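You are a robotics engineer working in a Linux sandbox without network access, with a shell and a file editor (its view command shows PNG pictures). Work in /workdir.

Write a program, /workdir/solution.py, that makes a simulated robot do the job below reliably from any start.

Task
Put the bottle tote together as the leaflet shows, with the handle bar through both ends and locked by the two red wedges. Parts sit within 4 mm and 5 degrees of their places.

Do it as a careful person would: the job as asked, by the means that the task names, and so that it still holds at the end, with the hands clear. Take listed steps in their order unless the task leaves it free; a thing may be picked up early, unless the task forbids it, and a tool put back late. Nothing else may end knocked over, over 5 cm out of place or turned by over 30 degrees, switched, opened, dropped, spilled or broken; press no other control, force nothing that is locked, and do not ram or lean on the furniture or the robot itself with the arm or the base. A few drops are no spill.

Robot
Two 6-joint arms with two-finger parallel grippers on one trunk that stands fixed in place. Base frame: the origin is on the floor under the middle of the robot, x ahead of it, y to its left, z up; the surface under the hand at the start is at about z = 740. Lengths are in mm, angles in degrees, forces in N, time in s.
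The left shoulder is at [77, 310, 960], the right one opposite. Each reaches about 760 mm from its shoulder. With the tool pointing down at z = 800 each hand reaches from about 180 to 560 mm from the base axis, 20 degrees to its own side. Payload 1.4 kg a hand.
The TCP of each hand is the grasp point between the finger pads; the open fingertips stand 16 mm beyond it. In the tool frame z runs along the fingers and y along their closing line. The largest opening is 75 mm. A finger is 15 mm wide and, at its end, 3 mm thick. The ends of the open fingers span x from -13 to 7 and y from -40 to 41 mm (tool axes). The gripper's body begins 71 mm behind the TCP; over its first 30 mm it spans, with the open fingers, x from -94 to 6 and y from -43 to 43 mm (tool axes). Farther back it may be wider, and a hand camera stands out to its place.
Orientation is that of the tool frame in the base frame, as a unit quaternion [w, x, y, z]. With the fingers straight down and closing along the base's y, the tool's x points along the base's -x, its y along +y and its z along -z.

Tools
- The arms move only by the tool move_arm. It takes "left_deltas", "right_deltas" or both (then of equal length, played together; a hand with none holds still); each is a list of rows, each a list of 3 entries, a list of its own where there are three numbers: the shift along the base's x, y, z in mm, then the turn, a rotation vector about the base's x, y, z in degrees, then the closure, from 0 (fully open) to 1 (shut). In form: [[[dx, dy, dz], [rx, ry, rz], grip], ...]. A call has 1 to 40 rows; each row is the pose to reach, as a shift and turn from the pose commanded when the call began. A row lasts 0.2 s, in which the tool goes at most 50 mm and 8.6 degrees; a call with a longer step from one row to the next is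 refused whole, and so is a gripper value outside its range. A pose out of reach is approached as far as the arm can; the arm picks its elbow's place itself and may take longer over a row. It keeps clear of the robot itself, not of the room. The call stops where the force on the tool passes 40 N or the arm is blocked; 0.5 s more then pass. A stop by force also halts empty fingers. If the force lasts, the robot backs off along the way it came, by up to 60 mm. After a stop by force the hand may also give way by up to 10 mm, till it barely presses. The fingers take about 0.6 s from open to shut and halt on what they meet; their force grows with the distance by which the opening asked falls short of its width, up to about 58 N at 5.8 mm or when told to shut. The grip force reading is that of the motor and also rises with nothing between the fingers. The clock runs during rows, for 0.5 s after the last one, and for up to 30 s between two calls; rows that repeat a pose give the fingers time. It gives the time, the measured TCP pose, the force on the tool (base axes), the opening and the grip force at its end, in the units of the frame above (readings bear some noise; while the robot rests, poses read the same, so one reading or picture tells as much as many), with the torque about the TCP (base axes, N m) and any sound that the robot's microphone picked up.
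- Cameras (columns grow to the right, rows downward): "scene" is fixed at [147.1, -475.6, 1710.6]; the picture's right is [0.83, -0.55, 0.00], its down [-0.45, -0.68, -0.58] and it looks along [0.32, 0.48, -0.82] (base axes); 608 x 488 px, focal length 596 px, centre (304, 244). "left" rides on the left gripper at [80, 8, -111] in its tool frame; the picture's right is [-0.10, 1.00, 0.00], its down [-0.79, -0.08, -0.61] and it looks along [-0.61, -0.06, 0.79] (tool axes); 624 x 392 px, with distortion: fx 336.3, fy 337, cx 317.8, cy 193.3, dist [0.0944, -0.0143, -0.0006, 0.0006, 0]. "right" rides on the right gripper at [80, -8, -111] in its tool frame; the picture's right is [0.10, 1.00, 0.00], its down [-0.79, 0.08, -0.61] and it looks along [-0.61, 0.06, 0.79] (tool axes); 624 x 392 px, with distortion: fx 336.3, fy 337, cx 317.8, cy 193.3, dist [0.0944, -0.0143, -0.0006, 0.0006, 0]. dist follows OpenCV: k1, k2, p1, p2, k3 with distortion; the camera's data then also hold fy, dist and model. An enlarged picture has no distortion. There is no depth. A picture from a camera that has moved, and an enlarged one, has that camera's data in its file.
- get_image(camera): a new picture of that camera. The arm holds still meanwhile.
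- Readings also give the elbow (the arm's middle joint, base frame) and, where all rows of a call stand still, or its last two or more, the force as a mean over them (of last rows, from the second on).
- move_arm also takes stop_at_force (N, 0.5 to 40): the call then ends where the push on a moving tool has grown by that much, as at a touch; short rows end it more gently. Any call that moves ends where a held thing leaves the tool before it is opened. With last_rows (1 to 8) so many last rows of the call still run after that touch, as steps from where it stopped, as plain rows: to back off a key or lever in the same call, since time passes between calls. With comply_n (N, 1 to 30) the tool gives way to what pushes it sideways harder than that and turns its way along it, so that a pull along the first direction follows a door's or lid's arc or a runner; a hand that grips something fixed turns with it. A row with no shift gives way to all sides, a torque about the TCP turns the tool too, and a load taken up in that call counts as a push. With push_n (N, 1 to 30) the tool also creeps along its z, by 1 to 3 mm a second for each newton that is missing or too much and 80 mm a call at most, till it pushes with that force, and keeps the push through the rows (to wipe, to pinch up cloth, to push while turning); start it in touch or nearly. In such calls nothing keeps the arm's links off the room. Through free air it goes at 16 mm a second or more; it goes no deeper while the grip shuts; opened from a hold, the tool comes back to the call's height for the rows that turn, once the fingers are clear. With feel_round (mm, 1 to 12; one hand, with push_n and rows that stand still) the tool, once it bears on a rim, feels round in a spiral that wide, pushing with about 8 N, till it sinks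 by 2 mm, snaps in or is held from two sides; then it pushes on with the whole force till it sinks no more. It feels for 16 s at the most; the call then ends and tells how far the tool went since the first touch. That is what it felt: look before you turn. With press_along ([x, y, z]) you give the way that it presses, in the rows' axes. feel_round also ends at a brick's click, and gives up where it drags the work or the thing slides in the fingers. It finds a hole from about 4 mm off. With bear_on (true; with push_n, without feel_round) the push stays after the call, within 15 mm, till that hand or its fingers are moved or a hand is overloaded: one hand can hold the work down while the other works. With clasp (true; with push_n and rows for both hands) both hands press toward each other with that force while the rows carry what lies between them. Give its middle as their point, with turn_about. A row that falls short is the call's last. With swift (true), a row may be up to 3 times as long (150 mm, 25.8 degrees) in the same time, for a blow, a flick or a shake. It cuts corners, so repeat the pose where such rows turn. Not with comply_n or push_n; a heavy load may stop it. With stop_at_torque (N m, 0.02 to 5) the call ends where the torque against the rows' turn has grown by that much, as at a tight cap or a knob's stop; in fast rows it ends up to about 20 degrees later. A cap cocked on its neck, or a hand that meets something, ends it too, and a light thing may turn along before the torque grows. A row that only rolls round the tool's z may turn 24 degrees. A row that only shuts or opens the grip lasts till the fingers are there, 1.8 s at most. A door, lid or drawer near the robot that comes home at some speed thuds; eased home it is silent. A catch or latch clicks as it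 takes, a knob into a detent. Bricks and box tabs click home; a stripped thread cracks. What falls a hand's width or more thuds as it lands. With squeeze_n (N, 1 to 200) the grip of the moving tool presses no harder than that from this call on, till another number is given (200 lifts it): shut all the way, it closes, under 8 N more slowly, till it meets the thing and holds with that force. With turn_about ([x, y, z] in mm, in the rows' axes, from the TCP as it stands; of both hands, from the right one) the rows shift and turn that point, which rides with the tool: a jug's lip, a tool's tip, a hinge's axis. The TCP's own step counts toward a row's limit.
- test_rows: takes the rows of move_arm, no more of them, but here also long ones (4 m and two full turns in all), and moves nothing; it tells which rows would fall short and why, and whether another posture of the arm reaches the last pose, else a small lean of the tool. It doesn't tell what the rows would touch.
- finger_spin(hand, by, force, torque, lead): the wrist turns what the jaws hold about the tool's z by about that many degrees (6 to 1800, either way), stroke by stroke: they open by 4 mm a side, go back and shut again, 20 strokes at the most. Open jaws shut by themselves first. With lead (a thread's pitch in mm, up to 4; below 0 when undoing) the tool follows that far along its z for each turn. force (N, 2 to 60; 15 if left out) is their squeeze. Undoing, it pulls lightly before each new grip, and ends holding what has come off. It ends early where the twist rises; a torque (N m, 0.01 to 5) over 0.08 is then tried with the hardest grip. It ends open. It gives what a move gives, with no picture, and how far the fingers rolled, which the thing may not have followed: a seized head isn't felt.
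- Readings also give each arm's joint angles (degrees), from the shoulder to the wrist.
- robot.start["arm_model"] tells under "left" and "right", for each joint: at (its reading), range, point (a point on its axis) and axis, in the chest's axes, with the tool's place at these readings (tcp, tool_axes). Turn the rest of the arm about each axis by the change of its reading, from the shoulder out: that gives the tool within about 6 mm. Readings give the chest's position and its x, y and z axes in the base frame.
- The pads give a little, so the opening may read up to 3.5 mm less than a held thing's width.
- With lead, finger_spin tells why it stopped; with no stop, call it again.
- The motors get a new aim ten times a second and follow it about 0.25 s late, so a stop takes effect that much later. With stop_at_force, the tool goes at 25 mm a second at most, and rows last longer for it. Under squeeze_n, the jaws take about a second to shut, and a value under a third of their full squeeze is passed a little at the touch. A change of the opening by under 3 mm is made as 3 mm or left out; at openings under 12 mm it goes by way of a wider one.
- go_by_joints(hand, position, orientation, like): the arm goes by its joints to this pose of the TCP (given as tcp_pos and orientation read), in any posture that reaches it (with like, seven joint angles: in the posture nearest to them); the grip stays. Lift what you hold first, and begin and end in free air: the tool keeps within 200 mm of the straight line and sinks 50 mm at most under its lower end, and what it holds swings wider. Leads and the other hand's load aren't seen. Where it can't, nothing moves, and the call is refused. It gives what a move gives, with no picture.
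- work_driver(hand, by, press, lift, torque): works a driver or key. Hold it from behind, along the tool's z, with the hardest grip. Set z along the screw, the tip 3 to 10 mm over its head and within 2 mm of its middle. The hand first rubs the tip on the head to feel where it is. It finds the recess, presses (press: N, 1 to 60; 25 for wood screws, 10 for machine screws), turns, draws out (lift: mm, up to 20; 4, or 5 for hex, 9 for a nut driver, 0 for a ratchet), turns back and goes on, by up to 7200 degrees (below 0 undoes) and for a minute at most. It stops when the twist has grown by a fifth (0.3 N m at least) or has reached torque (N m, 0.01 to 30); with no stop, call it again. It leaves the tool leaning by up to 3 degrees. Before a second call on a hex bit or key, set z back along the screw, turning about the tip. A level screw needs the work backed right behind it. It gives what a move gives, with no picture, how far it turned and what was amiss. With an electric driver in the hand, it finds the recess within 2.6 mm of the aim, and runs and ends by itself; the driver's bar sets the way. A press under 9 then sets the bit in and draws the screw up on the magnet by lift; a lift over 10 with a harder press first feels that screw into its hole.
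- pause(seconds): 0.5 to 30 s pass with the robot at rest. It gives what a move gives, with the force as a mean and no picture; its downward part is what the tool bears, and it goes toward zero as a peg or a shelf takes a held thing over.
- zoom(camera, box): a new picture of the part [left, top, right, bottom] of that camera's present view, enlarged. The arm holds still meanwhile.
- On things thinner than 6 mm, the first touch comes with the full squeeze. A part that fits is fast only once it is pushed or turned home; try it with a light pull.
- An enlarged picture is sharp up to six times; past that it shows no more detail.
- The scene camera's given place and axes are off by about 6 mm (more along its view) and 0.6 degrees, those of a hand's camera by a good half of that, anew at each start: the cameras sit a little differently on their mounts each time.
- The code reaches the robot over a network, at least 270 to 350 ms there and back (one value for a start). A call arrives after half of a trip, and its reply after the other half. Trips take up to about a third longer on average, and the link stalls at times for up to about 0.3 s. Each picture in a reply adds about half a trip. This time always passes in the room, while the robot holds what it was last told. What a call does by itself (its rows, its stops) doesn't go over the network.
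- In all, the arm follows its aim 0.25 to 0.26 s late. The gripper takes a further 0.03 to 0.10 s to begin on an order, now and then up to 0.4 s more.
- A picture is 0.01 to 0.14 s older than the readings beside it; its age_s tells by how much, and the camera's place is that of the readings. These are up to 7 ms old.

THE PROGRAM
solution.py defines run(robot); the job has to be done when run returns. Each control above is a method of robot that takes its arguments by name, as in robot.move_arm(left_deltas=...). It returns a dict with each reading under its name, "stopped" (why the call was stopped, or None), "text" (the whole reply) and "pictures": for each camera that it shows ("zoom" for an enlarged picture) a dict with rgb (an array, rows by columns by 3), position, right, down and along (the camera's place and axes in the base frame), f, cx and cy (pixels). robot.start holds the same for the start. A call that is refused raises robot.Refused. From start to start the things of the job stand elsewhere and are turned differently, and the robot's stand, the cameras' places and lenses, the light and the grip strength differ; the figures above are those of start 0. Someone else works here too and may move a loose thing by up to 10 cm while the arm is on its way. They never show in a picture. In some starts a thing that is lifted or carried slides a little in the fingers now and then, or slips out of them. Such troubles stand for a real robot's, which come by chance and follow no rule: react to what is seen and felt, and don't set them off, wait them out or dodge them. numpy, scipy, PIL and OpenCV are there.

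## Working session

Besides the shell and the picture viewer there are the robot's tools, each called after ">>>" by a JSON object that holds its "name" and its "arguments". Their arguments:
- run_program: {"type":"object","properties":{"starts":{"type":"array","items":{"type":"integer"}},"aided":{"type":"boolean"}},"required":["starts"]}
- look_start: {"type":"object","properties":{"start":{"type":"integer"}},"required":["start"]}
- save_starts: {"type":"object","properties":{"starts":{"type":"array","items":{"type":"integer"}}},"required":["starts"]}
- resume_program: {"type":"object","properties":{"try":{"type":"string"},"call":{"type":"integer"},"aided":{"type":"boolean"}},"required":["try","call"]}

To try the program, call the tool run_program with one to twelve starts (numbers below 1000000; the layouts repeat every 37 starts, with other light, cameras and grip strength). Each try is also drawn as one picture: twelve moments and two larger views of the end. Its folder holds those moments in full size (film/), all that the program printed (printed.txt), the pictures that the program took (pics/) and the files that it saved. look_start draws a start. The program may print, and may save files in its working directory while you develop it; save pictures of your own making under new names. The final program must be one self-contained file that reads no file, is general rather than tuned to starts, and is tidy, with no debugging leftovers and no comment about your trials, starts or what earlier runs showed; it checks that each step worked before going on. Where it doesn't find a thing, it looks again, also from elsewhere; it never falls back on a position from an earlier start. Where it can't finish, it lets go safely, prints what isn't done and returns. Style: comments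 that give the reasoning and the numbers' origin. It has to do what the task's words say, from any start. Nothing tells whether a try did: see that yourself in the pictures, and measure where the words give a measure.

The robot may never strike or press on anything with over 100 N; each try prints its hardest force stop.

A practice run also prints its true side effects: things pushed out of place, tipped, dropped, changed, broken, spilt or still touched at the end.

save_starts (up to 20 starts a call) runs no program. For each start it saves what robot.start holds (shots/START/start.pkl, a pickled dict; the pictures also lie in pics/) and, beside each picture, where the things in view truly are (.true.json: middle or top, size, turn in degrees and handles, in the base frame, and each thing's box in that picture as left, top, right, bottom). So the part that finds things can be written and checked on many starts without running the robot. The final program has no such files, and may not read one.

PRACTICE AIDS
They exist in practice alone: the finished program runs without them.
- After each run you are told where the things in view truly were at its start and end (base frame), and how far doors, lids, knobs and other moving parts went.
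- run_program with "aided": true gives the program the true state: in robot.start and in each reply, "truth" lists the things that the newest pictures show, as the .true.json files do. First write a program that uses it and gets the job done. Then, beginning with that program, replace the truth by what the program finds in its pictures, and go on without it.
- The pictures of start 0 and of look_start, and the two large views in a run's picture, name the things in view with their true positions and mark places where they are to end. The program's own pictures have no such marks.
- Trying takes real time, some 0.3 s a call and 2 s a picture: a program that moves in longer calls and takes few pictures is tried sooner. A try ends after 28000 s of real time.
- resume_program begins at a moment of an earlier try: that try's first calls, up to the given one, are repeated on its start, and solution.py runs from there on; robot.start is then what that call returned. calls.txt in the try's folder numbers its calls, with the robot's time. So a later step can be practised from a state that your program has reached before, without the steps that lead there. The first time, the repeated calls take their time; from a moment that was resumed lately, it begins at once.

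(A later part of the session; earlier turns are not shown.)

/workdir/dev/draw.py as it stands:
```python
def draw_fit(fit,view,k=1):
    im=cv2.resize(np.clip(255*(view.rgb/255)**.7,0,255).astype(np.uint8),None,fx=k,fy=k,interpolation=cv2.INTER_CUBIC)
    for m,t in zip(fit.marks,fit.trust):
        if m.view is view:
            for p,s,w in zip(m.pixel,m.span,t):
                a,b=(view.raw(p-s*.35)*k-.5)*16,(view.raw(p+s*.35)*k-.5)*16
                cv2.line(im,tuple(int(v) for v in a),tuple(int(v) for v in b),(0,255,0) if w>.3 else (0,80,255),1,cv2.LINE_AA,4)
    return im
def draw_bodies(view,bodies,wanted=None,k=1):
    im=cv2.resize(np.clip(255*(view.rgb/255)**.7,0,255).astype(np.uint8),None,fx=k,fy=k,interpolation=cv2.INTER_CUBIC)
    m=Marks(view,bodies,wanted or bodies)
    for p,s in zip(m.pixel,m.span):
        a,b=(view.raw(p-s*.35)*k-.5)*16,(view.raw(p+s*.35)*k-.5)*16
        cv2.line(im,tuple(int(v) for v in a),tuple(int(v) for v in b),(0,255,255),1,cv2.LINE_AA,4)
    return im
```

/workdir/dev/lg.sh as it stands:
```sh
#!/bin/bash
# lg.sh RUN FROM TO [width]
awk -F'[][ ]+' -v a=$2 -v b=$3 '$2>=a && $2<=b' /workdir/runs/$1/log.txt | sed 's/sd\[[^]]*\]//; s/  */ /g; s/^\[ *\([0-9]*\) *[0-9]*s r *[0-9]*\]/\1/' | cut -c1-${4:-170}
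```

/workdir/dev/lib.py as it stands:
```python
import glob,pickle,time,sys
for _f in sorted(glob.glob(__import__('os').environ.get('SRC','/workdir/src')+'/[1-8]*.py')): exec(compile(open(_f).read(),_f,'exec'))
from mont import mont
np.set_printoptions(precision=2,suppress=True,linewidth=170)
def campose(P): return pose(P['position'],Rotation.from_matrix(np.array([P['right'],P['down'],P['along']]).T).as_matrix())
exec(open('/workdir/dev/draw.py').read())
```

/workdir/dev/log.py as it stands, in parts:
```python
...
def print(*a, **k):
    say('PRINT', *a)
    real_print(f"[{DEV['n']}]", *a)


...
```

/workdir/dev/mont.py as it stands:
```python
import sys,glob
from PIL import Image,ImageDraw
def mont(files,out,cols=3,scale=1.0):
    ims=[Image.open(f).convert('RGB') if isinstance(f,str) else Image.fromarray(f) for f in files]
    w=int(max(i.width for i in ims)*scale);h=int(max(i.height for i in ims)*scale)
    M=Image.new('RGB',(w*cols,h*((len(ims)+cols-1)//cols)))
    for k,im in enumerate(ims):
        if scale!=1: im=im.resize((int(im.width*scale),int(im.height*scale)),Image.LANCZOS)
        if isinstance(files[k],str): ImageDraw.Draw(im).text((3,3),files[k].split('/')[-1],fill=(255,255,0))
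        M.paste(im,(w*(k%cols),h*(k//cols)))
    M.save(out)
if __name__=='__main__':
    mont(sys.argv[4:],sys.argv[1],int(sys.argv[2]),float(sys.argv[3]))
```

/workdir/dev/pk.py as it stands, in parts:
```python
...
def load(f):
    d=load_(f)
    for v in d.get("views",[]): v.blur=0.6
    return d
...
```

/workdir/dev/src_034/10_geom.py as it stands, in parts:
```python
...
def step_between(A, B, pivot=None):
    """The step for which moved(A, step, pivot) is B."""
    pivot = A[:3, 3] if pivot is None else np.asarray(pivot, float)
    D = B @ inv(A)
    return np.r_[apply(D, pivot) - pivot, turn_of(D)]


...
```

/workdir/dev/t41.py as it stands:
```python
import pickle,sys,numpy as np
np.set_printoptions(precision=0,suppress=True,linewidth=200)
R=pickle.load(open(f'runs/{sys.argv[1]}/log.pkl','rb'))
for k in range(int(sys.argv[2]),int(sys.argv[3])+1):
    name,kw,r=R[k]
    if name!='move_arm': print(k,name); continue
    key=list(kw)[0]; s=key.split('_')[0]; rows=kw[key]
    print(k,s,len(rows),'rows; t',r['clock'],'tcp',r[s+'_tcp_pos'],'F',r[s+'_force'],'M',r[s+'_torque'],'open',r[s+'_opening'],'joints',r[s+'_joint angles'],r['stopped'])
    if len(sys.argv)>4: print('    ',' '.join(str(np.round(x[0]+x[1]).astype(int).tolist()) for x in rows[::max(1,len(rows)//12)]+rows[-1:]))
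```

>>> {"name": "run_program", "arguments": {"starts": [100,101,102,103,104,105,148,149,150,152,154,155]}}

```text
start 100: the program ran to its end; ended at 1206 s after 461 calls; force stops 0; side effects: none; picture: runs/034_start100/film.png
truly, at the start (base frame, mm): tote end middle [460.0, 370.0, 849.0], turned 0.0 degrees; tote end middle [460.0, 305.0, 849.0], turned 0.0 degrees; long divider middle [505.0, -230.0, 793.0], turned -90.0 degrees; short divider middle [450.0, 240.0, 789.0], turned 0.0 degrees; side rail middle [395.0, -230.0, 775.0], turned -90.0 degrees; side rail middle [450.0, -230.0, 775.0], turned -90.0 degrees; handle bar middle [640.0, -230.0, 778.0], turned -90.0 degrees; tusk wedge middle [405.0, 435.0, 790.0], turned 0.0 degrees; tusk wedge middle [475.0, 435.0, 790.0], turned 0.0 degrees
truly, at the end (base frame, mm): tote end middle [476.0, -44.0, 859.0], turned 0.0 degrees; tote end middle [475.0, 144.0, 859.0], turned 0.0 degrees; long divider middle [476.0, 51.0, 803.0], turned -90.0 degrees; short divider middle [476.0, 50.0, 807.0], turned 0.0 degrees; side rail middle [544.0, 50.0, 833.0], turned -90.0 degrees; side rail middle [407.0, 50.0, 833.0], turned -90.0 degrees; handle bar middle [476.0, 50.0, 926.0], turned -90.0 degrees; tusk wedge middle [476.0, 156.0, 939.0], turned -1.0 degrees; tusk wedge middle [476.0, -58.0, 939.0], turned -1.0 degrees
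[80] the part slipped out of the fingers
[210] the part slipped out of the fingers

start 101: the program ran to its end; ended at 1143 s after 448 calls; force stops 0; side effects: none; picture: runs/034_start101/film.png
truly, at the start (base frame, mm): tote end middle [460.0, 320.0, 849.0], turned 0.0 degrees; tote end middle [460.0, 255.0, 849.0], turned 0.0 degrees; long divider middle [505.0, -280.0, 793.0], turned -90.0 degrees; short divider middle [450.0, 190.0, 789.0], turned 0.0 degrees; side rail middle [395.0, -280.0, 775.0], turned -90.0 degrees; side rail middle [549.0, -322.0, 775.0], turned 90.0 degrees; handle bar middle [640.0, -280.0, 778.0], turned -90.0 degrees; tusk wedge middle [405.0, 385.0, 790.0], turned 0.0 degrees; tusk wedge middle [475.0, 385.0, 790.0], turned 0.0 degrees; tote floor middle [475.0, 0.0, 764.0], turned -90.0 degrees; tote board middle [520.0, 0.0, 764.0], turned -90.0 degrees
truly, at the end (base frame, mm): tote end middle [476.0, 94.0, 859.0], turned 0.0 degrees; tote end middle [475.0, -94.0, 859.0], turned 0.0 degrees; long divider middle [475.0, 1.0, 803.0], turned -90.0 degrees; short divider middle [476.0, 1.0, 807.0], turned 0.0 degrees; side rail middle [407.0, 0.0, 833.0], turned -90.0 degrees; side rail middle [543.0, 0.0, 833.0], turned -90.0 degrees; handle bar middle [475.0, 0.0, 926.0], turned -90.0 degrees; tusk wedge middle [477.0, 106.0, 939.0], turned -1.0 degrees; tusk wedge middle [475.0, -108.0, 939.0], turned -1.0 degrees

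start 102: the program ran to its end; ended at 1427 s after 539 calls; force stops 0; side effects: none; picture: runs/034_start102/film.png
truly, at the start (base frame, mm): tote end middle [460.0, 320.0, 849.0], turned 0.0 degrees; tote end middle [460.0, 255.0, 849.0], turned 0.0 degrees; long divider middle [505.0, -280.0, 793.0], turned -90.0 degrees; short divider middle [450.0, 190.0, 789.0], turned 0.0 degrees; side rail middle [588.0, -314.0, 775.0], turned 101.0 degrees; side rail middle [450.0, -280.0, 775.0], turned -90.0 degrees; handle bar middle [640.0, -280.0, 778.0], turned -90.0 degrees; tusk wedge middle [405.0, 385.0, 790.0], turned 0.0 degrees; tusk wedge middle [475.0, 385.0, 790.0], turned 0.0 degrees
truly, at the end (base frame, mm): tote end middle [476.0, 94.0, 859.0], turned 0.0 degrees; tote end middle [474.0, -94.0, 859.0], turned 0.0 degrees; long divider middle [475.0, 1.0, 803.0], turned -90.0 degrees; short divider middle [476.0, 1.0, 807.0], turned 0.0 degrees; side rail middle [543.0, 0.0, 833.0], turned -91.0 degrees; side rail middle [408.0, 0.0, 833.0], turned -90.0 degrees; handle bar middle [476.0, 0.0, 926.0], turned -91.0 degrees; tusk wedge middle [477.0, 106.0, 939.0], turned -1.0 degrees; tusk wedge middle [475.0, -107.0, 939.0], turned -1.0 degrees
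[493] the wedge 1 can't be made out in the hand

start 103: the program ran to its end; ended at 1470 s after 532 calls; force stops 0; side effects: none; picture: runs/034_start103/film.png
truly, at the start (base frame, mm): tote end middle [460.0, 320.0, 849.0], turned 0.0 degrees; tote end middle [460.0, 255.0, 849.0], turned 0.0 degrees; long divider middle [505.0, -280.0, 793.0], turned -90.0 degrees; short divider middle [450.0, 190.0, 789.0], turned 0.0 degrees; side rail middle [395.0, -280.0, 775.0], turned -90.0 degrees; side rail middle [450.0, -280.0, 775.0], turned -90.0 degrees; handle bar middle [640.0, -280.0, 778.0], turned -90.0 degrees; tusk wedge middle [405.0, 385.0, 790.0], turned 0.0 degrees; tusk wedge middle [475.0, 385.0, 790.0], turned 0.0 degrees
truly, at the end (base frame, mm): tote end middle [475.0, 93.0, 859.0], turned 0.0 degrees; tote end middle [475.0, -94.0, 859.0], turned 0.0 degrees; long divider middle [476.0, 0.0, 803.0], turned -90.0 degrees; short divider middle [476.0, 0.0, 807.0], turned 0.0 degrees; side rail middle [407.0, 0.0, 833.0], turned -90.0 degrees; side rail middle [543.0, 0.0, 833.0], turned -90.0 degrees; handle bar middle [475.0, 0.0, 926.0], turned -90.0 degrees; tusk wedge middle [474.0, 106.0, 939.0], turned 180.0 degrees; tusk wedge middle [476.0, -108.0, 939.0], turned -1.0 degrees
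[332] the part slipped out of the fingers
[476] the part slipped out of the fingers

start 104: the program ran to its end; ended at 1509 s after 542 calls; force stops 0; side effects: none; picture: runs/034_start104/film.png
truly, at the start (base frame, mm): tote end middle [460.0, 370.0, 849.0], turned 0.0 degrees; tote end middle [460.0, 305.0, 849.0], turned 0.0 degrees; long divider middle [505.0, -230.0, 793.0], turned -90.0 degrees; short divider middle [450.0, 240.0, 789.0], turned 0.0 degrees; side rail middle [395.0, -230.0, 775.0], turned -90.0 degrees; side rail middle [451.0, -269.0, 775.0], turned -90.0 degrees; handle bar middle [640.0, -230.0, 778.0], turned -90.0 degrees; tusk wedge middle [405.0, 435.0, 790.0], turned 0.0 degrees; tusk wedge middle [475.0, 435.0, 790.0], turned 0.0 degrees; tote floor middle [475.0, 50.0, 764.0], turned -90.0 degrees; tote board middle [520.0, 50.0, 764.0], turned -90.0 degrees
truly, at the end (base frame, mm): tote end middle [476.0, -45.0, 859.0], turned 0.0 degrees; tote end middle [476.0, 143.0, 859.0], turned 0.0 degrees; long divider middle [476.0, 48.0, 803.0], turned -90.0 degrees; short divider middle [476.0, 48.0, 807.0], turned 0.0 degrees; side rail middle [544.0, 49.0, 833.0], turned -90.0 degrees; side rail middle [409.0, 49.0, 833.0], turned 90.0 degrees; handle bar middle [476.0, 49.0, 926.0], turned -90.0 degrees; tusk wedge middle [476.0, 155.0, 939.0], turned 0.0 degrees; tusk wedge middle [477.0, -59.0, 939.0], turned 0.0 degrees
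[216] the right arm can't reach there
[313] the right arm was stopped: stopped in row 21 (right hand): the arm was blocked; the commanded pose is now the measured one
[327] the bar has slid in the fingers
[336] the part slipped out of the fingers

start 105: the program ran to its end; ended at 1392 s after 519 calls; force stops 0; side effects: none; picture: runs/034_start105/film.png
truly, at the start (base frame, mm): tote end middle [510.0, 320.0, 849.0], turned 0.0 degrees; tote end middle [510.0, 255.0, 849.0], turned 0.0 degrees; long divider middle [555.0, -280.0, 793.0], turned -90.0 degrees; short divider middle [500.0, 190.0, 789.0], turned 0.0 degrees; side rail middle [445.0, -280.0, 775.0], turned -90.0 degrees; side rail middle [500.0, -280.0, 775.0], turned -90.0 degrees; handle bar middle [690.0, -280.0, 778.0], turned -90.0 degrees; tusk wedge middle [455.0, 385.0, 790.0], turned 0.0 degrees; tusk wedge middle [525.0, 385.0, 790.0], turned 0.0 degrees; tote floor middle [525.0, 0.0, 764.0], turned -90.0 degrees; tote board middle [570.0, 0.0, 764.0], turned -90.0 degrees
truly, at the end (base frame, mm): tote end middle [525.0, 93.0, 859.0], turned 0.0 degrees; tote end middle [525.0, -94.0, 859.0], turned 0.0 degrees; long divider middle [525.0, -1.0, 803.0], turned -90.0 degrees; short divider middle [526.0, -1.0, 807.0], turned 0.0 degrees; side rail middle [593.0, 0.0, 833.0], turned 90.0 degrees; side rail middle [457.0, 0.0, 833.0], turned -90.0 degrees; handle bar middle [525.0, 0.0, 926.0], turned 90.0 degrees; tusk wedge middle [525.0, 106.0, 939.0], turned 0.0 degrees; tusk wedge middle [526.0, -107.0, 939.0], turned -1.0 degrees
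[174] the short divider has slid in the fingers

start 148: the program ran to its end; ended at 1188 s after 460 calls; force stops 0; side effects: none; picture: runs/034_start148/film.png
truly, at the start (base frame, mm): tote end middle [460.0, 320.0, 849.0], turned 0.0 degrees; tote end middle [460.0, 255.0, 849.0], turned 0.0 degrees; long divider middle [505.0, -280.0, 793.0], turned -90.0 degrees; short divider middle [450.0, 190.0, 789.0], turned 0.0 degrees; side rail middle [395.0, -280.0, 775.0], turned -90.0 degrees; side rail middle [450.0, -280.0, 775.0], turned -90.0 degrees; handle bar middle [640.0, -280.0, 778.0], turned -90.0 degrees; tusk wedge middle [405.0, 385.0, 790.0], turned 0.0 degrees; tusk wedge middle [475.0, 385.0, 790.0], turned 0.0 degrees
truly, at the end (base frame, mm): tote end middle [476.0, 94.0, 859.0], turned 0.0 degrees; tote end middle [475.0, -94.0, 859.0], turned 0.0 degrees; long divider middle [476.0, 0.0, 803.0], turned -90.0 degrees; short divider middle [476.0, 0.0, 807.0], turned 0.0 degrees; side rail middle [407.0, 0.0, 833.0], turned -90.0 degrees; side rail middle [543.0, 0.0, 833.0], turned -90.0 degrees; handle bar middle [475.0, -1.0, 926.0], turned -91.0 degrees; tusk wedge middle [476.0, 106.0, 939.0], turned -1.0 degrees; tusk wedge middle [475.0, -108.0, 939.0], turned -1.0 degrees

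start 149: the program ran to its end; ended at 1403 s after 516 calls; force stops 0; side effects: none; picture: runs/034_start149/film.png
truly, at the start (base frame, mm): tote end middle [460.0, 320.0, 849.0], turned 0.0 degrees; tote end middle [460.0, 255.0, 849.0], turned 0.0 degrees; long divider middle [505.0, -280.0, 793.0], turned -90.0 degrees; short divider middle [450.0, 190.0, 789.0], turned 0.0 degrees; side rail middle [337.0, -307.0, 745.0], turned 92.0 degrees; side rail middle [450.0, -280.0, 775.0], turned -90.0 degrees; handle bar middle [640.0, -280.0, 778.0], turned -90.0 degrees; tusk wedge middle [405.0, 385.0, 790.0], turned 0.0 degrees; tusk wedge middle [475.0, 385.0, 790.0], turned 0.0 degrees; tote floor middle [475.0, 0.0, 764.0], turned -90.0 degrees; tote board middle [520.0, 0.0, 764.0], turned -90.0 degrees
truly, at the end (base frame, mm): tote end middle [475.0, 92.0, 859.0], turned 0.0 degrees; tote end middle [475.0, -95.0, 859.0], turned 0.0 degrees; long divider middle [475.0, -1.0, 803.0], turned -90.0 degrees; short divider middle [476.0, -1.0, 807.0], turned 0.0 degrees; side rail middle [407.0, -1.0, 833.0], turned -90.0 degrees; side rail middle [544.0, -1.0, 833.0], turned -90.0 degrees; handle bar middle [476.0, -3.0, 926.0], turned -90.0 degrees; tusk wedge middle [476.0, 104.0, 939.0], turned -1.0 degrees; tusk wedge middle [476.0, -110.0, 939.0], turned 0.0 degrees

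start 150: the program ran to its end; ended at 1333 s after 503 calls; force stops 0; side effects: none; picture: runs/034_start150/film.png
truly, at the start (base frame, mm): tote end middle [460.0, 370.0, 849.0], turned 0.0 degrees; tote end middle [460.0, 305.0, 849.0], turned 0.0 degrees; long divider middle [505.0, -230.0, 793.0], turned -90.0 degrees; short divider middle [450.0, 240.0, 789.0], turned 0.0 degrees; side rail middle [339.0, -296.0, 755.0], turned 115.0 degrees; side rail middle [450.0, -230.0, 775.0], turned -90.0 degrees; handle bar middle [640.0, -230.0, 778.0], turned -90.0 degrees; tusk wedge middle [405.0, 435.0, 790.0], turned 0.0 degrees; tusk wedge middle [475.0, 435.0, 790.0], turned 0.0 degrees
truly, at the end (base frame, mm): tote end middle [475.0, -44.0, 859.0], turned 0.0 degrees; tote end middle [476.0, 144.0, 859.0], turned 0.0 degrees; long divider middle [475.0, 51.0, 803.0], turned -90.0 degrees; short divider middle [476.0, 51.0, 807.0], turned 0.0 degrees; side rail middle [408.0, 50.0, 833.0], turned -90.0 degrees; side rail middle [543.0, 50.0, 833.0], turned -90.0 degrees; handle bar middle [476.0, 50.0, 926.0], turned -90.0 degrees; tusk wedge middle [476.0, 157.0, 939.0], turned 0.0 degrees; tusk wedge middle [476.0, -57.0, 939.0], turned -1.0 degrees

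start 152: the program ran to its end; ended at 1408 s after 488 calls; force stops 0; side effects: none; picture: runs/034_start152/film.png
truly, at the start (base frame, mm): tote end middle [460.0, 320.0, 849.0], turned 0.0 degrees; tote end middle [460.0, 255.0, 849.0], turned 0.0 degrees; long divider middle [505.0, -280.0, 793.0], turned -90.0 degrees; short divider middle [450.0, 190.0, 789.0], turned 0.0 degrees; side rail middle [395.0, -280.0, 775.0], turned -90.0 degrees; side rail middle [566.0, -301.0, 775.0], turned 110.0 degrees; handle bar middle [640.0, -280.0, 778.0], turned -90.0 degrees; tusk wedge middle [405.0, 385.0, 790.0], turned 0.0 degrees; tusk wedge middle [475.0, 385.0, 790.0], turned 0.0 degrees; tote floor middle [475.0, 0.0, 764.0], turned -90.0 degrees; tote board middle [520.0, 0.0, 764.0], turned -90.0 degrees
truly, at the end (base frame, mm): tote end middle [475.0, 94.0, 859.0], turned 0.0 degrees; tote end middle [476.0, -94.0, 859.0], turned 0.0 degrees; long divider middle [475.0, -1.0, 803.0], turned -90.0 degrees; short divider middle [476.0, -1.0, 807.0], turned 0.0 degrees; side rail middle [544.0, 0.0, 833.0], turned -90.0 degrees; side rail middle [407.0, 0.0, 833.0], turned -90.0 degrees; handle bar middle [475.0, -1.0, 926.0], turned -90.0 degrees; tusk wedge middle [475.0, 106.0, 939.0], turned -1.0 degrees; tusk wedge middle [476.0, -108.0, 939.0], turned -1.0 degrees

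start 154: the program ran to its end; ended at 1274 s after 457 calls; force stops 0; side effects: none; picture: runs/034_start154/film.png
truly, at the start (base frame, mm): tote end middle [460.0, 320.0, 849.0], turned 0.0 degrees; tote end middle [460.0, 255.0, 849.0], turned 0.0 degrees; long divider middle [505.0, -280.0, 793.0], turned -90.0 degrees; short divider middle [450.0, 190.0, 789.0], turned 0.0 degrees; side rail middle [395.0, -280.0, 775.0], turned -90.0 degrees; side rail middle [573.0, -263.0, 775.0], turned 104.0 degrees; handle bar middle [640.0, -280.0, 778.0], turned -90.0 degrees; tusk wedge middle [405.0, 385.0, 790.0], turned 0.0 degrees; tusk wedge middle [475.0, 385.0, 790.0], turned 0.0 degrees
truly, at the end (base frame, mm): tote end middle [476.0, 94.0, 859.0], turned 0.0 degrees; tote end middle [475.0, -94.0, 859.0], turned 0.0 degrees; long divider middle [476.0, 0.0, 803.0], turned -90.0 degrees; short divider middle [475.0, 0.0, 807.0], turned 0.0 degrees; side rail middle [543.0, 0.0, 833.0], turned -90.0 degrees; side rail middle [408.0, -1.0, 833.0], turned -90.0 degrees; handle bar middle [476.0, 0.0, 926.0], turned -90.0 degrees; tusk wedge middle [477.0, 107.0, 939.0], turned 0.0 degrees; tusk wedge middle [476.0, -107.0, 939.0], turned -1.0 degrees

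start 155: the program ran to its end; ended at 1291 s after 465 calls; force stops 0; side effects: none; picture: runs/034_start155/film.png
truly, at the start (base frame, mm): tote end middle [460.0, 320.0, 849.0], turned 0.0 degrees; tote end middle [460.0, 255.0, 849.0], turned 0.0 degrees; long divider middle [505.0, -280.0, 793.0], turned -90.0 degrees; short divider middle [450.0, 190.0, 789.0], turned 0.0 degrees; side rail middle [395.0, -280.0, 775.0], turned -90.0 degrees; side rail middle [450.0, -280.0, 775.0], turned -90.0 degrees; handle bar middle [640.0, -280.0, 778.0], turned -90.0 degrees; tusk wedge middle [405.0, 385.0, 790.0], turned 0.0 degrees; tusk wedge middle [475.0, 385.0, 790.0], turned 0.0 degrees
truly, at the end (base frame, mm): tote end middle [475.0, 94.0, 859.0], turned 0.0 degrees; tote end middle [476.0, -94.0, 859.0], turned 0.0 degrees; long divider middle [476.0, 1.0, 803.0], turned -90.0 degrees; short divider middle [476.0, 1.0, 807.0], turned 0.0 degrees; side rail middle [408.0, 0.0, 833.0], turned -90.0 degrees; side rail middle [544.0, 0.0, 833.0], turned -90.0 degrees; handle bar middle [476.0, 0.0, 926.0], turned -90.0 degrees; tusk wedge middle [476.0, 106.0, 939.0], turned -1.0 degrees; tusk wedge middle [476.0, -108.0, 939.0], turned -1.0 degrees
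[241] the rail 1 has moved
```

```bash
cd /workdir && dev/lg.sh 034_start104 296 340 150 | grep -v " look " | head -20; python3 dev/t41.py 034_start104 311 315 | cut -c1-200; dev/lg.sh 034_start149 330 430 150 | grep -v " look " | grep -B12 -m1 "wedge TAKE"; grep -a "look.*bar" runs/034_start149/log.txt | tail -2 | cut -c1-150; grep -a "stand\|floor" runs/034_start149/log.txt | head -2
```

```text
302 gripped 19.6 of 20.0 lag [ 0. -0.3 0.4 -0.3 -0. -0.1]
306 watcher [-201.3 -276.8 221.3]
310 lifted bar bottom 33.9
310 handle bar PASS left bar cost 8.9 act 0.0 at [-130. 0. 10.] z [0.34, 0.0, -0.94] x [-0.9 0. -0.3] open 36 back 60.0
312 !! stopped in row 21 (right hand): the arm was blocked; the commanded pose is now the measured one clock: 773.4 | left_tcp_pos: [184.0, 531.7, 104
313 PRINT the right arm was stopped: stopped in row 21 (right hand): the arm was blocked; the commanded pose is now the measured one
316 watcher [ -8.8 -138. 274.7]
319 handle bar PASS left bar cost 6.1 act 0.0 at [-115. 0. 13.] z [0.17, 0.0, -0.98] x [ 1. -0. 0.2] open 36 back 60.0
323 watcher [-394.5 -68.2 298.2]
327 PRINT the bar has slid in the fingers
329 watcher [-285.6 81.7 232.8]
333 handle bar PASS left bar cost 8.6 act 0.0 at [-113. 0. 10.] z [0.0, 0.0, -1.0] x [ 1. -0. 0.] open 36 back 60.0
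336 !! stopped in row 8 (right hand): the held thing left the tool; the commanded pose is now the measured one clock: 898.7 | left_tcp_pos: [184.9, 53
336 PRINT the part slipped out of the fingers
311 left 35 rows; t 767.5 tcp [183.9, 531.7, 1040.8] F [1.0, 0.5, 0.5] M [0.02, 0.0, 0.04] open 75.1 joints [-61.8, 0.3, 0.0, 89.4, 80.7, 90.2, 0.1] None
312 right 21 rows; t 773.4 tcp [504.7, -309.9, 860.4] F [-0.9, 0.2, -1.7] M [-0.1, -0.05, -0.02] open 19.6 joints [-15.3, 38.6, 0.0, 88.4, 40.5, 61.6, 47.9] stopped in row 21 (right hand): the arm was
313 right 8 rows; t 775.8 tcp [560.9, -318.2, 876.9] F [-0.2, 0.5, 0.1] M [-0.08, -0.06, 0.02] open 19.4 joints [-15.3, 47.7, 0.0, 70.2, 46.7, 59.5, 54.0] None
314 zoom
315 left 29 rows; t 784.7 tcp [548.1, 313.9, 1056.1] F [0.7, 0.8, 1.2] M [0.0, 0.03, 0.01] open 75.1 joints [4.5, 18.6, 0.0, 75.4, 47.9, 94.1, -67.5] None
396 left 31.8 astray 0.5 mates [ 0.3 -94.6 103.5] [ 0.1 -0.1] [ 0.1 93.4 103.6] [ 0.1 -0.1]
397 advance [0 0] -> left 0.3 astray 0.4
401 FOLLOWED far end [ 0.5 -97.4 103.3] yaw -0.2 up [ 0.1 -1.8] 
401 left 5.5 astray 0.7 mates [ 0.4 -97.4 103.4] [ 0.1 -1.9] [ 0.1 92.8 103.7] [ 0. -1.5]
402 advance [0 0] -> left -0.5 astray 0.5
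404 distrust left 1.5
406 FOLLOWED far end [ 0.2 -94.6 103.7] yaw -0.2 up [ 0.1 -0.1] 
406 left -4.1 astray 0.4 mates [ 0.2 -94.6 103.7] [ 0.1 -0.2] [ 0. 93.5 103.6] [-0.1 0. ]
407 advance [0 0] -> left -2.0 astray 1.5
411 left -3.1 astray 0.8 mates [ 0.3 -94.6 103.7] [ 0.1 -0.2] [ 0.1 93.9 103.6] [-0. 0.1]
412 advance [2.5 0. ] -> left -0.9 astray 1.1
416 left -0.1 astray 0.7 mates [ 0.3 -94.6 103.6] [ 0.1 -0.2] [ 0.1 93.9 103.6] [-0. 0.1]
423 wedge TAKE left wedge 2 cost 2.1 act 0.0 at [-2. 0. 66.] z [0.94, 0.0, -0.34] x [-0.3 0. -0.9] open 34 back 75.0
[416  1129s r 2912]    look l:177/0.82 r:159/0.95 s:259/0.96 | bar 135/0.84 w0.38 [  0.5  -0.5 172.2] yaw -89.9 up [-0.2  0.1] sd[0.15, 0.4, 0.24, 0.1
[423  1153s r 2983]    look l:229/0.86 r:172/0.96 s:292/0.97 | bar 177/0.90 w0.53 [  0.7  -2.2 171. ] yaw -89.9 up [-0.4  0. ] sd[0.16, 0.3, 0.18, 0.1
[ 28    91s r  191] stand [473.   -1.6 754.2] floor [-0.  -0.1  0. ] yaw -0.0 up [0. 0.]
```

```bash
cd /workdir && python3 dev/t41.py 034_start104 312 312 v | cut -c1-620; dev/lg.sh 034_start104 294 320 190 | grep "look\|TAKE"; python3 - <<'E'
from PIL import Image
a=[Image.open(f'runs/034_start104/L{n}.jpg') for n in (310,319)]
print([i.size for i in a])
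w=max(i.width for i in a); M=Image.new('RGB',(w,sum(i.height for i in a))); y=0
for i in a: M.paste(i,(0,y)); y+=i.height
M.resize((int(M.width*.7),int(M.height*.7))).save('/tmp/m.png')
E
```

```text
312 right 21 rows; t 773.4 tcp [504.7, -309.9, 860.4] F [-0.9, 0.2, -1.7] M [-0.1, -0.05, -0.02] open 19.6 joints [-15.3, 38.6, 0.0, 88.4, 40.5, 61.6, 47.9] stopped in row 21 (right hand): the arm was blocked; the commanded pose is now the measured one
     [-1, 1, 5, 0, 0, 1] [-3, 2, 8, -1, -1, 2] [-6, 3, 12, -1, -1, 3] [-10, 4, 16, -2, -2, 4] [-14, 5, 21, -2, -2, 5] [-19, 7, 25, -3, -3, 7] [-24, 8, 29, -3, -3, 8] [-30, 10, 33, -4, -4, 9] [-36, 11, 37, -4, -4, 10] [-42, 13, 40, -5, -5, 12] [-48, 15, 44, -5, -5, 13] [-55, 16, 47, -6, -6, 14] [-62, 18, 50, -6, -6, 15] [-69, 20, 53, -7, -7, 17] [-77, 22, 55, -7, -8, 18] [-86, 24, 58, -8, -8, 19] [-95, 27, 60, -8, -9, 21] [-104, 29, 63, -9, -9, 22] [-113, 31, 64, -9, -10, 23] [-123, 33, 66, -10, -10, 24] [-133, 36, 67, -10, -11, 26] [-133, 36, 67, -10, -11, 26]
297 look r:54/0.98 s:34/0.92 | bar 56/0.95 w0.68 [ 165.1 -280.2 22.8] yaw -89.6 up [-0.2 -0.7] 
305 look r:13/0.22 s:21/0.64 | bar 13/0.62 w0.45 [ 209.6 -328.2 -26.5] yaw -125.5 up [-14.7 47.4] 
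310 look r:0/0.00 l:199/0.93 s:44/0.72 | bar 103/0.68 w0.08 [ 132.2 -272. 48.3] yaw -89.9 up [-26.3 -0. ] 
319 look r:30/0.70 l:163/0.86 s:18/0.86 | bar 47/0.65 w0.19 [ 44.4 -253.3 82.3] yaw -73.1 up [-38.8 -23. ] 
[(1872, 784), (1872, 392)]
```

View /tmp/m.png

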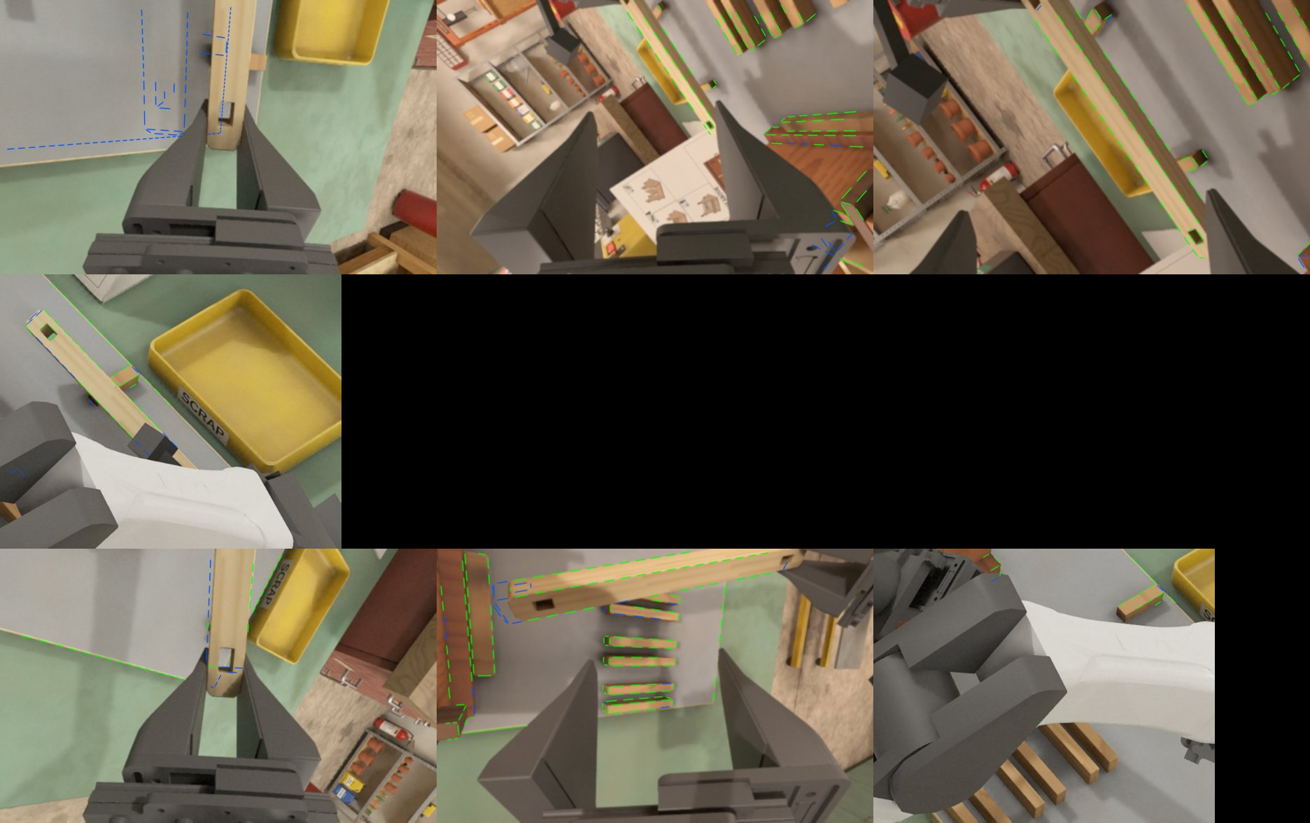

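```bash
cd /workdir && dev/lg.sh 034_start104 294 313 120 | grep -v "!!"; python3 dev/t41.py 034_start104 294 313 | cut -c1-190; cd dev; python3 - <<'E'
from lib import *
import glob
for f in sorted(glob.glob('../runs/034_start104/state_*.pkl')):
    n=int(f[-7:-4])
    if 270<n<345:
        s=pickle.load(open(f,'rb')); a=s['arms'][1][0]
        print(n,a['errors'].round(1).tolist(),a['lag'].round(1), 'aim-reading',step_between(a['reading'],a['aim']).round(0))
E
```

```text
297 look r:54/0.98 s:34/0.92 | bar 56/0.95 w0.68 [ 165.1 -280.2 22.8] yaw -89.6 up [-0.2 -0.7] 
302 gripped 19.6 of 20.0 lag [ 0. -0.3 0.4 -0.3 -0. -0.1]
305 look r:13/0.22 s:21/0.64 | bar 13/0.62 w0.45 [ 209.6 -328.2 -26.5] yaw -125.5 up [-14.7 47.4] 
306 watcher [-201.3 -276.8 221.3]
310 look r:0/0.00 l:199/0.93 s:44/0.72 | bar 103/0.68 w0.08 [ 132.2 -272. 48.3] yaw -89.9 up [-26.3 -0. ] 
310 lifted bar bottom 33.9
310 handle bar PASS left bar cost 8.9 act 0.0 at [-130. 0. 10.] z [0.34, 0.0, -0.94] x [-0.9 0. -0.3] open 36 back 60.0
313 PRINT the right arm was stopped: stopped in row 21 (right hand): the arm was blocked; the commanded pose is now the 
294 right 22 rows; t 707.8 tcp [519.4, -118.7, 979.2] F [-3.7, -0.6, 0.0] M [0.03, 0.02, 0.04] open 42.5 joints [11.3, 42.7, 0.0, 51.5, 64.3, 60.5, 8.9] None
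295 right 21 rows; t 712.8 tcp [620.5, -365.1, 834.5] F [-0.2, 0.1, 0.7] M [0.01, 0.01, 0.0] open 42.5 joints [-18.8, 64.3, 0.0, 50.3, 48.6, 60.3, 75.2] None
296 get_image
297 zoom
298 right 3 rows; t 716.4 tcp [628.5, -366.5, 826.5] F [3.5, -1.4, -0.6] M [-0.06, 0.04, 0.07] open 42.5 joints [-18.9, 70.5, 0.0, 40.1, 54.1, 59.5, 74.0] None
299 right 7 rows; t 718.6 tcp [644.5, -352.4, 790.1] F [1.3, -0.1, 0.6] M [-0.04, 0.04, 0.05] open 42.5 joints [-16.9, 79.6, 0.0, 30.0, 54.6, 60.2, 76.4] None
300 right 3 rows; t 720.0 tcp [650.0, -347.0, 783.9] F [0.8, -0.2, -0.5] M [0.02, 0.02, -0.02] open 42.5 joints [-16.2, 81.8, 0.0, 27.1, 54.5, 60.3, 77.0] None
301 right 2 rows; t 721.2 tcp [644.5, -345.3, 773.2] F [-0.2, 0.2, 0.5] M [-0.01, 0.0, 0.01] open 42.5 joints [-16.2, 82.7, 0.0, 27.3, 55.1, 60.3, 77.1] None
302 right 3 rows; t 722.8 tcp [646.5, -345.4, 777.4] F [0.4, -0.3, 1.7] M [-0.02, 0.0, 0.03] open 19.6 joints [-16.2, 82.8, 0.0, 26.4, 55.5, 60.0, 77.3] None
303 right 6 rows; t 724.8 tcp [648.3, -345.1, 809.4] F [2.0, -0.2, -0.4] M [-0.09, 0.08, 0.0] open 19.6 joints [-16.2, 80.8, 0.0, 23.3, 60.0, 60.0, 77.4] None
304 get_image
305 zoom
306 left 39 rows; t 741.3 tcp [394.6, -213.6, 958.8] F [-0.5, 0.5, -0.5] M [-0.02, 0.02, -0.01] open 75.1 joints [61.7, 36.7, 0.0, 83.5, 7.6, 122.2, 96.0] None
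307 get_image
308 zoom
309 get_image
310 zoom
311 left 35 rows; t 767.5 tcp [183.9, 531.7, 1040.8] F [1.0, 0.5, 0.5] M [0.02, 0.0, 0.04] open 75.1 joints [-61.8, 0.3, 0.0, 89.4, 80.7, 90.2, 0.1] None
312 right 21 rows; t 773.4 tcp [504.7, -309.9, 860.4] F [-0.9, 0.2, -1.7] M [-0.1, -0.05, -0.02] open 19.6 joints [-15.3, 38.6, 0.0, 88.4, 40.5, 61.6, 47.9] stopped in row 21 (right hand): t
313 right 8 rows; t 775.8 tcp [560.9, -318.2, 876.9] F [-0.2, 0.5, 0.1] M [-0.08, -0.06, 0.02] open 19.4 joints [-15.3, 47.7, 0.0, 70.2, 46.7, 59.5, 54.0] None
292 [0.3, 0.1, -0.8, -4.9, -2.3, -2.6, -21.0, 1.5, -0.8, -1.0, -1.1, -3.3, 0.0, 0.1, -0.0, 0.1, -0.2, 0.8, 0.3, 0.3, -0.2] [0. 0. 0. 0. 0. 0.] aim-reading [ 1.  1.  4.  1. -1.  0.]
310 [0.3, 0.1, -0.8, -4.8, -2.3, -2.7, -21.0, 1.7, -0.8, -0.8, -1.2, -3.5, 0.0, 0.1, -0.0, 1.3, -0.8, -0.0, 0.1, 0.0, 0.1] [ 0.  -0.3  0.4 -0.3 -0.  -0.1] aim-reading [ 1.  1.  3.  0. -0.  0.]
319 [0.3, 0.1, -0.8, -4.9, -2.2, -2.7, -21.1, 1.8, -0.9, -0.8, -1.3, -3.5, -0.0, 0.1, -0.0, 0.9, -1.2, -0.0, -0.5, 0.2, -0.2] [0. 0. 0. 0. 0. 0.] aim-reading [-6.  1. -6.  1.  1. -0.]
333 [0.2, 0.1, -0.8, -4.9, -2.2, -2.7, -21.2, 1.9, -0.4, -0.6, -1.2, -3.3, -0.0, 0.1, 0.0, 3.0, 0.5, -0.6, -0.3, -0.1, -0.5] [0. 0. 0. 0. 0. 0.] aim-reading [-7.  0. -5.  2.  1.  0.]
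344 [0.2, 0.1, -0.8, -4.9, -2.2, -2.8, -21.3, 2.2, -0.5, -0.5, -1.1, -3.3, -0.0, 0.1, -0.0, 0.3, 1.3, -0.3, -0.2, -0.4, -0.7] [0. 0. 0. 0. 0. 0.] aim-reading [-1.  1. -2. -0. -0. -0.]
```

```bash
cd /workdir && python3 - <<'E'
from PIL import Image
a=[Image.open(f'runs/034_start104/L{n}.jpg') for n in (297,305)]
w=max(i.width for i in a); M=Image.new('RGB',(w,sum(i.height for i in a))); y=0
for i in a: M.paste(i,(0,y)); y+=i.height
M.resize((int(M.width*.7),int(M.height*.7))).save('/tmp/m.png')
E
```

```text
(no output)
```

View /tmp/m.png

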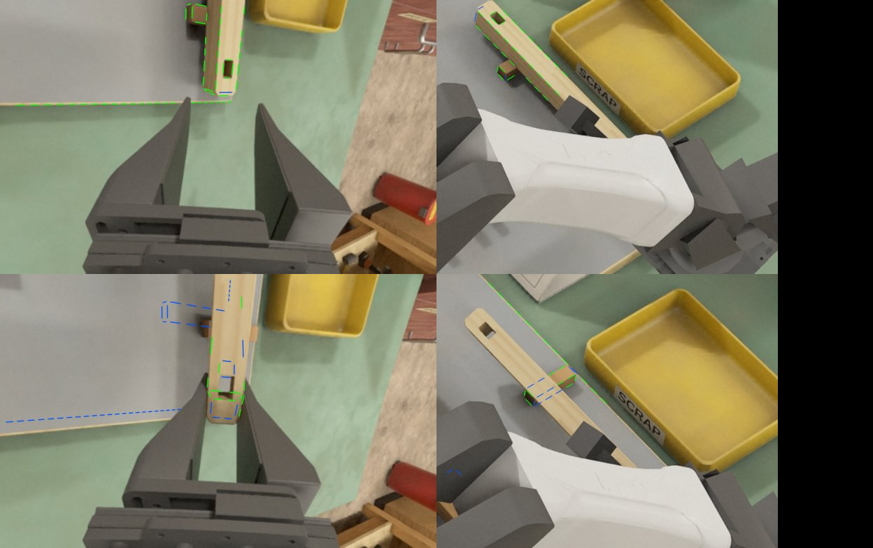

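```bash
cd /workdir && cat dev/build.sh && diff -r src dev/src_034 && echo same && dev/build.sh && wc -l solution.py && grep -n "open(\|pickle\|truth\|imwrite" solution.py | head; ls runs | tail -15
```

```text
#!/bin/bash
# usage: build.sh extra files...
cd /workdir; cat src/[0-8]*.py "$@" > solution.py; python3 -m py_compile solution.py
same
2631 solution.py
031_start99
032_start167
033_start167
034_start100
034_start101
034_start102
034_start103
034_start104
034_start105
034_start148
034_start149
034_start150
034_start152
034_start154
034_start155
```

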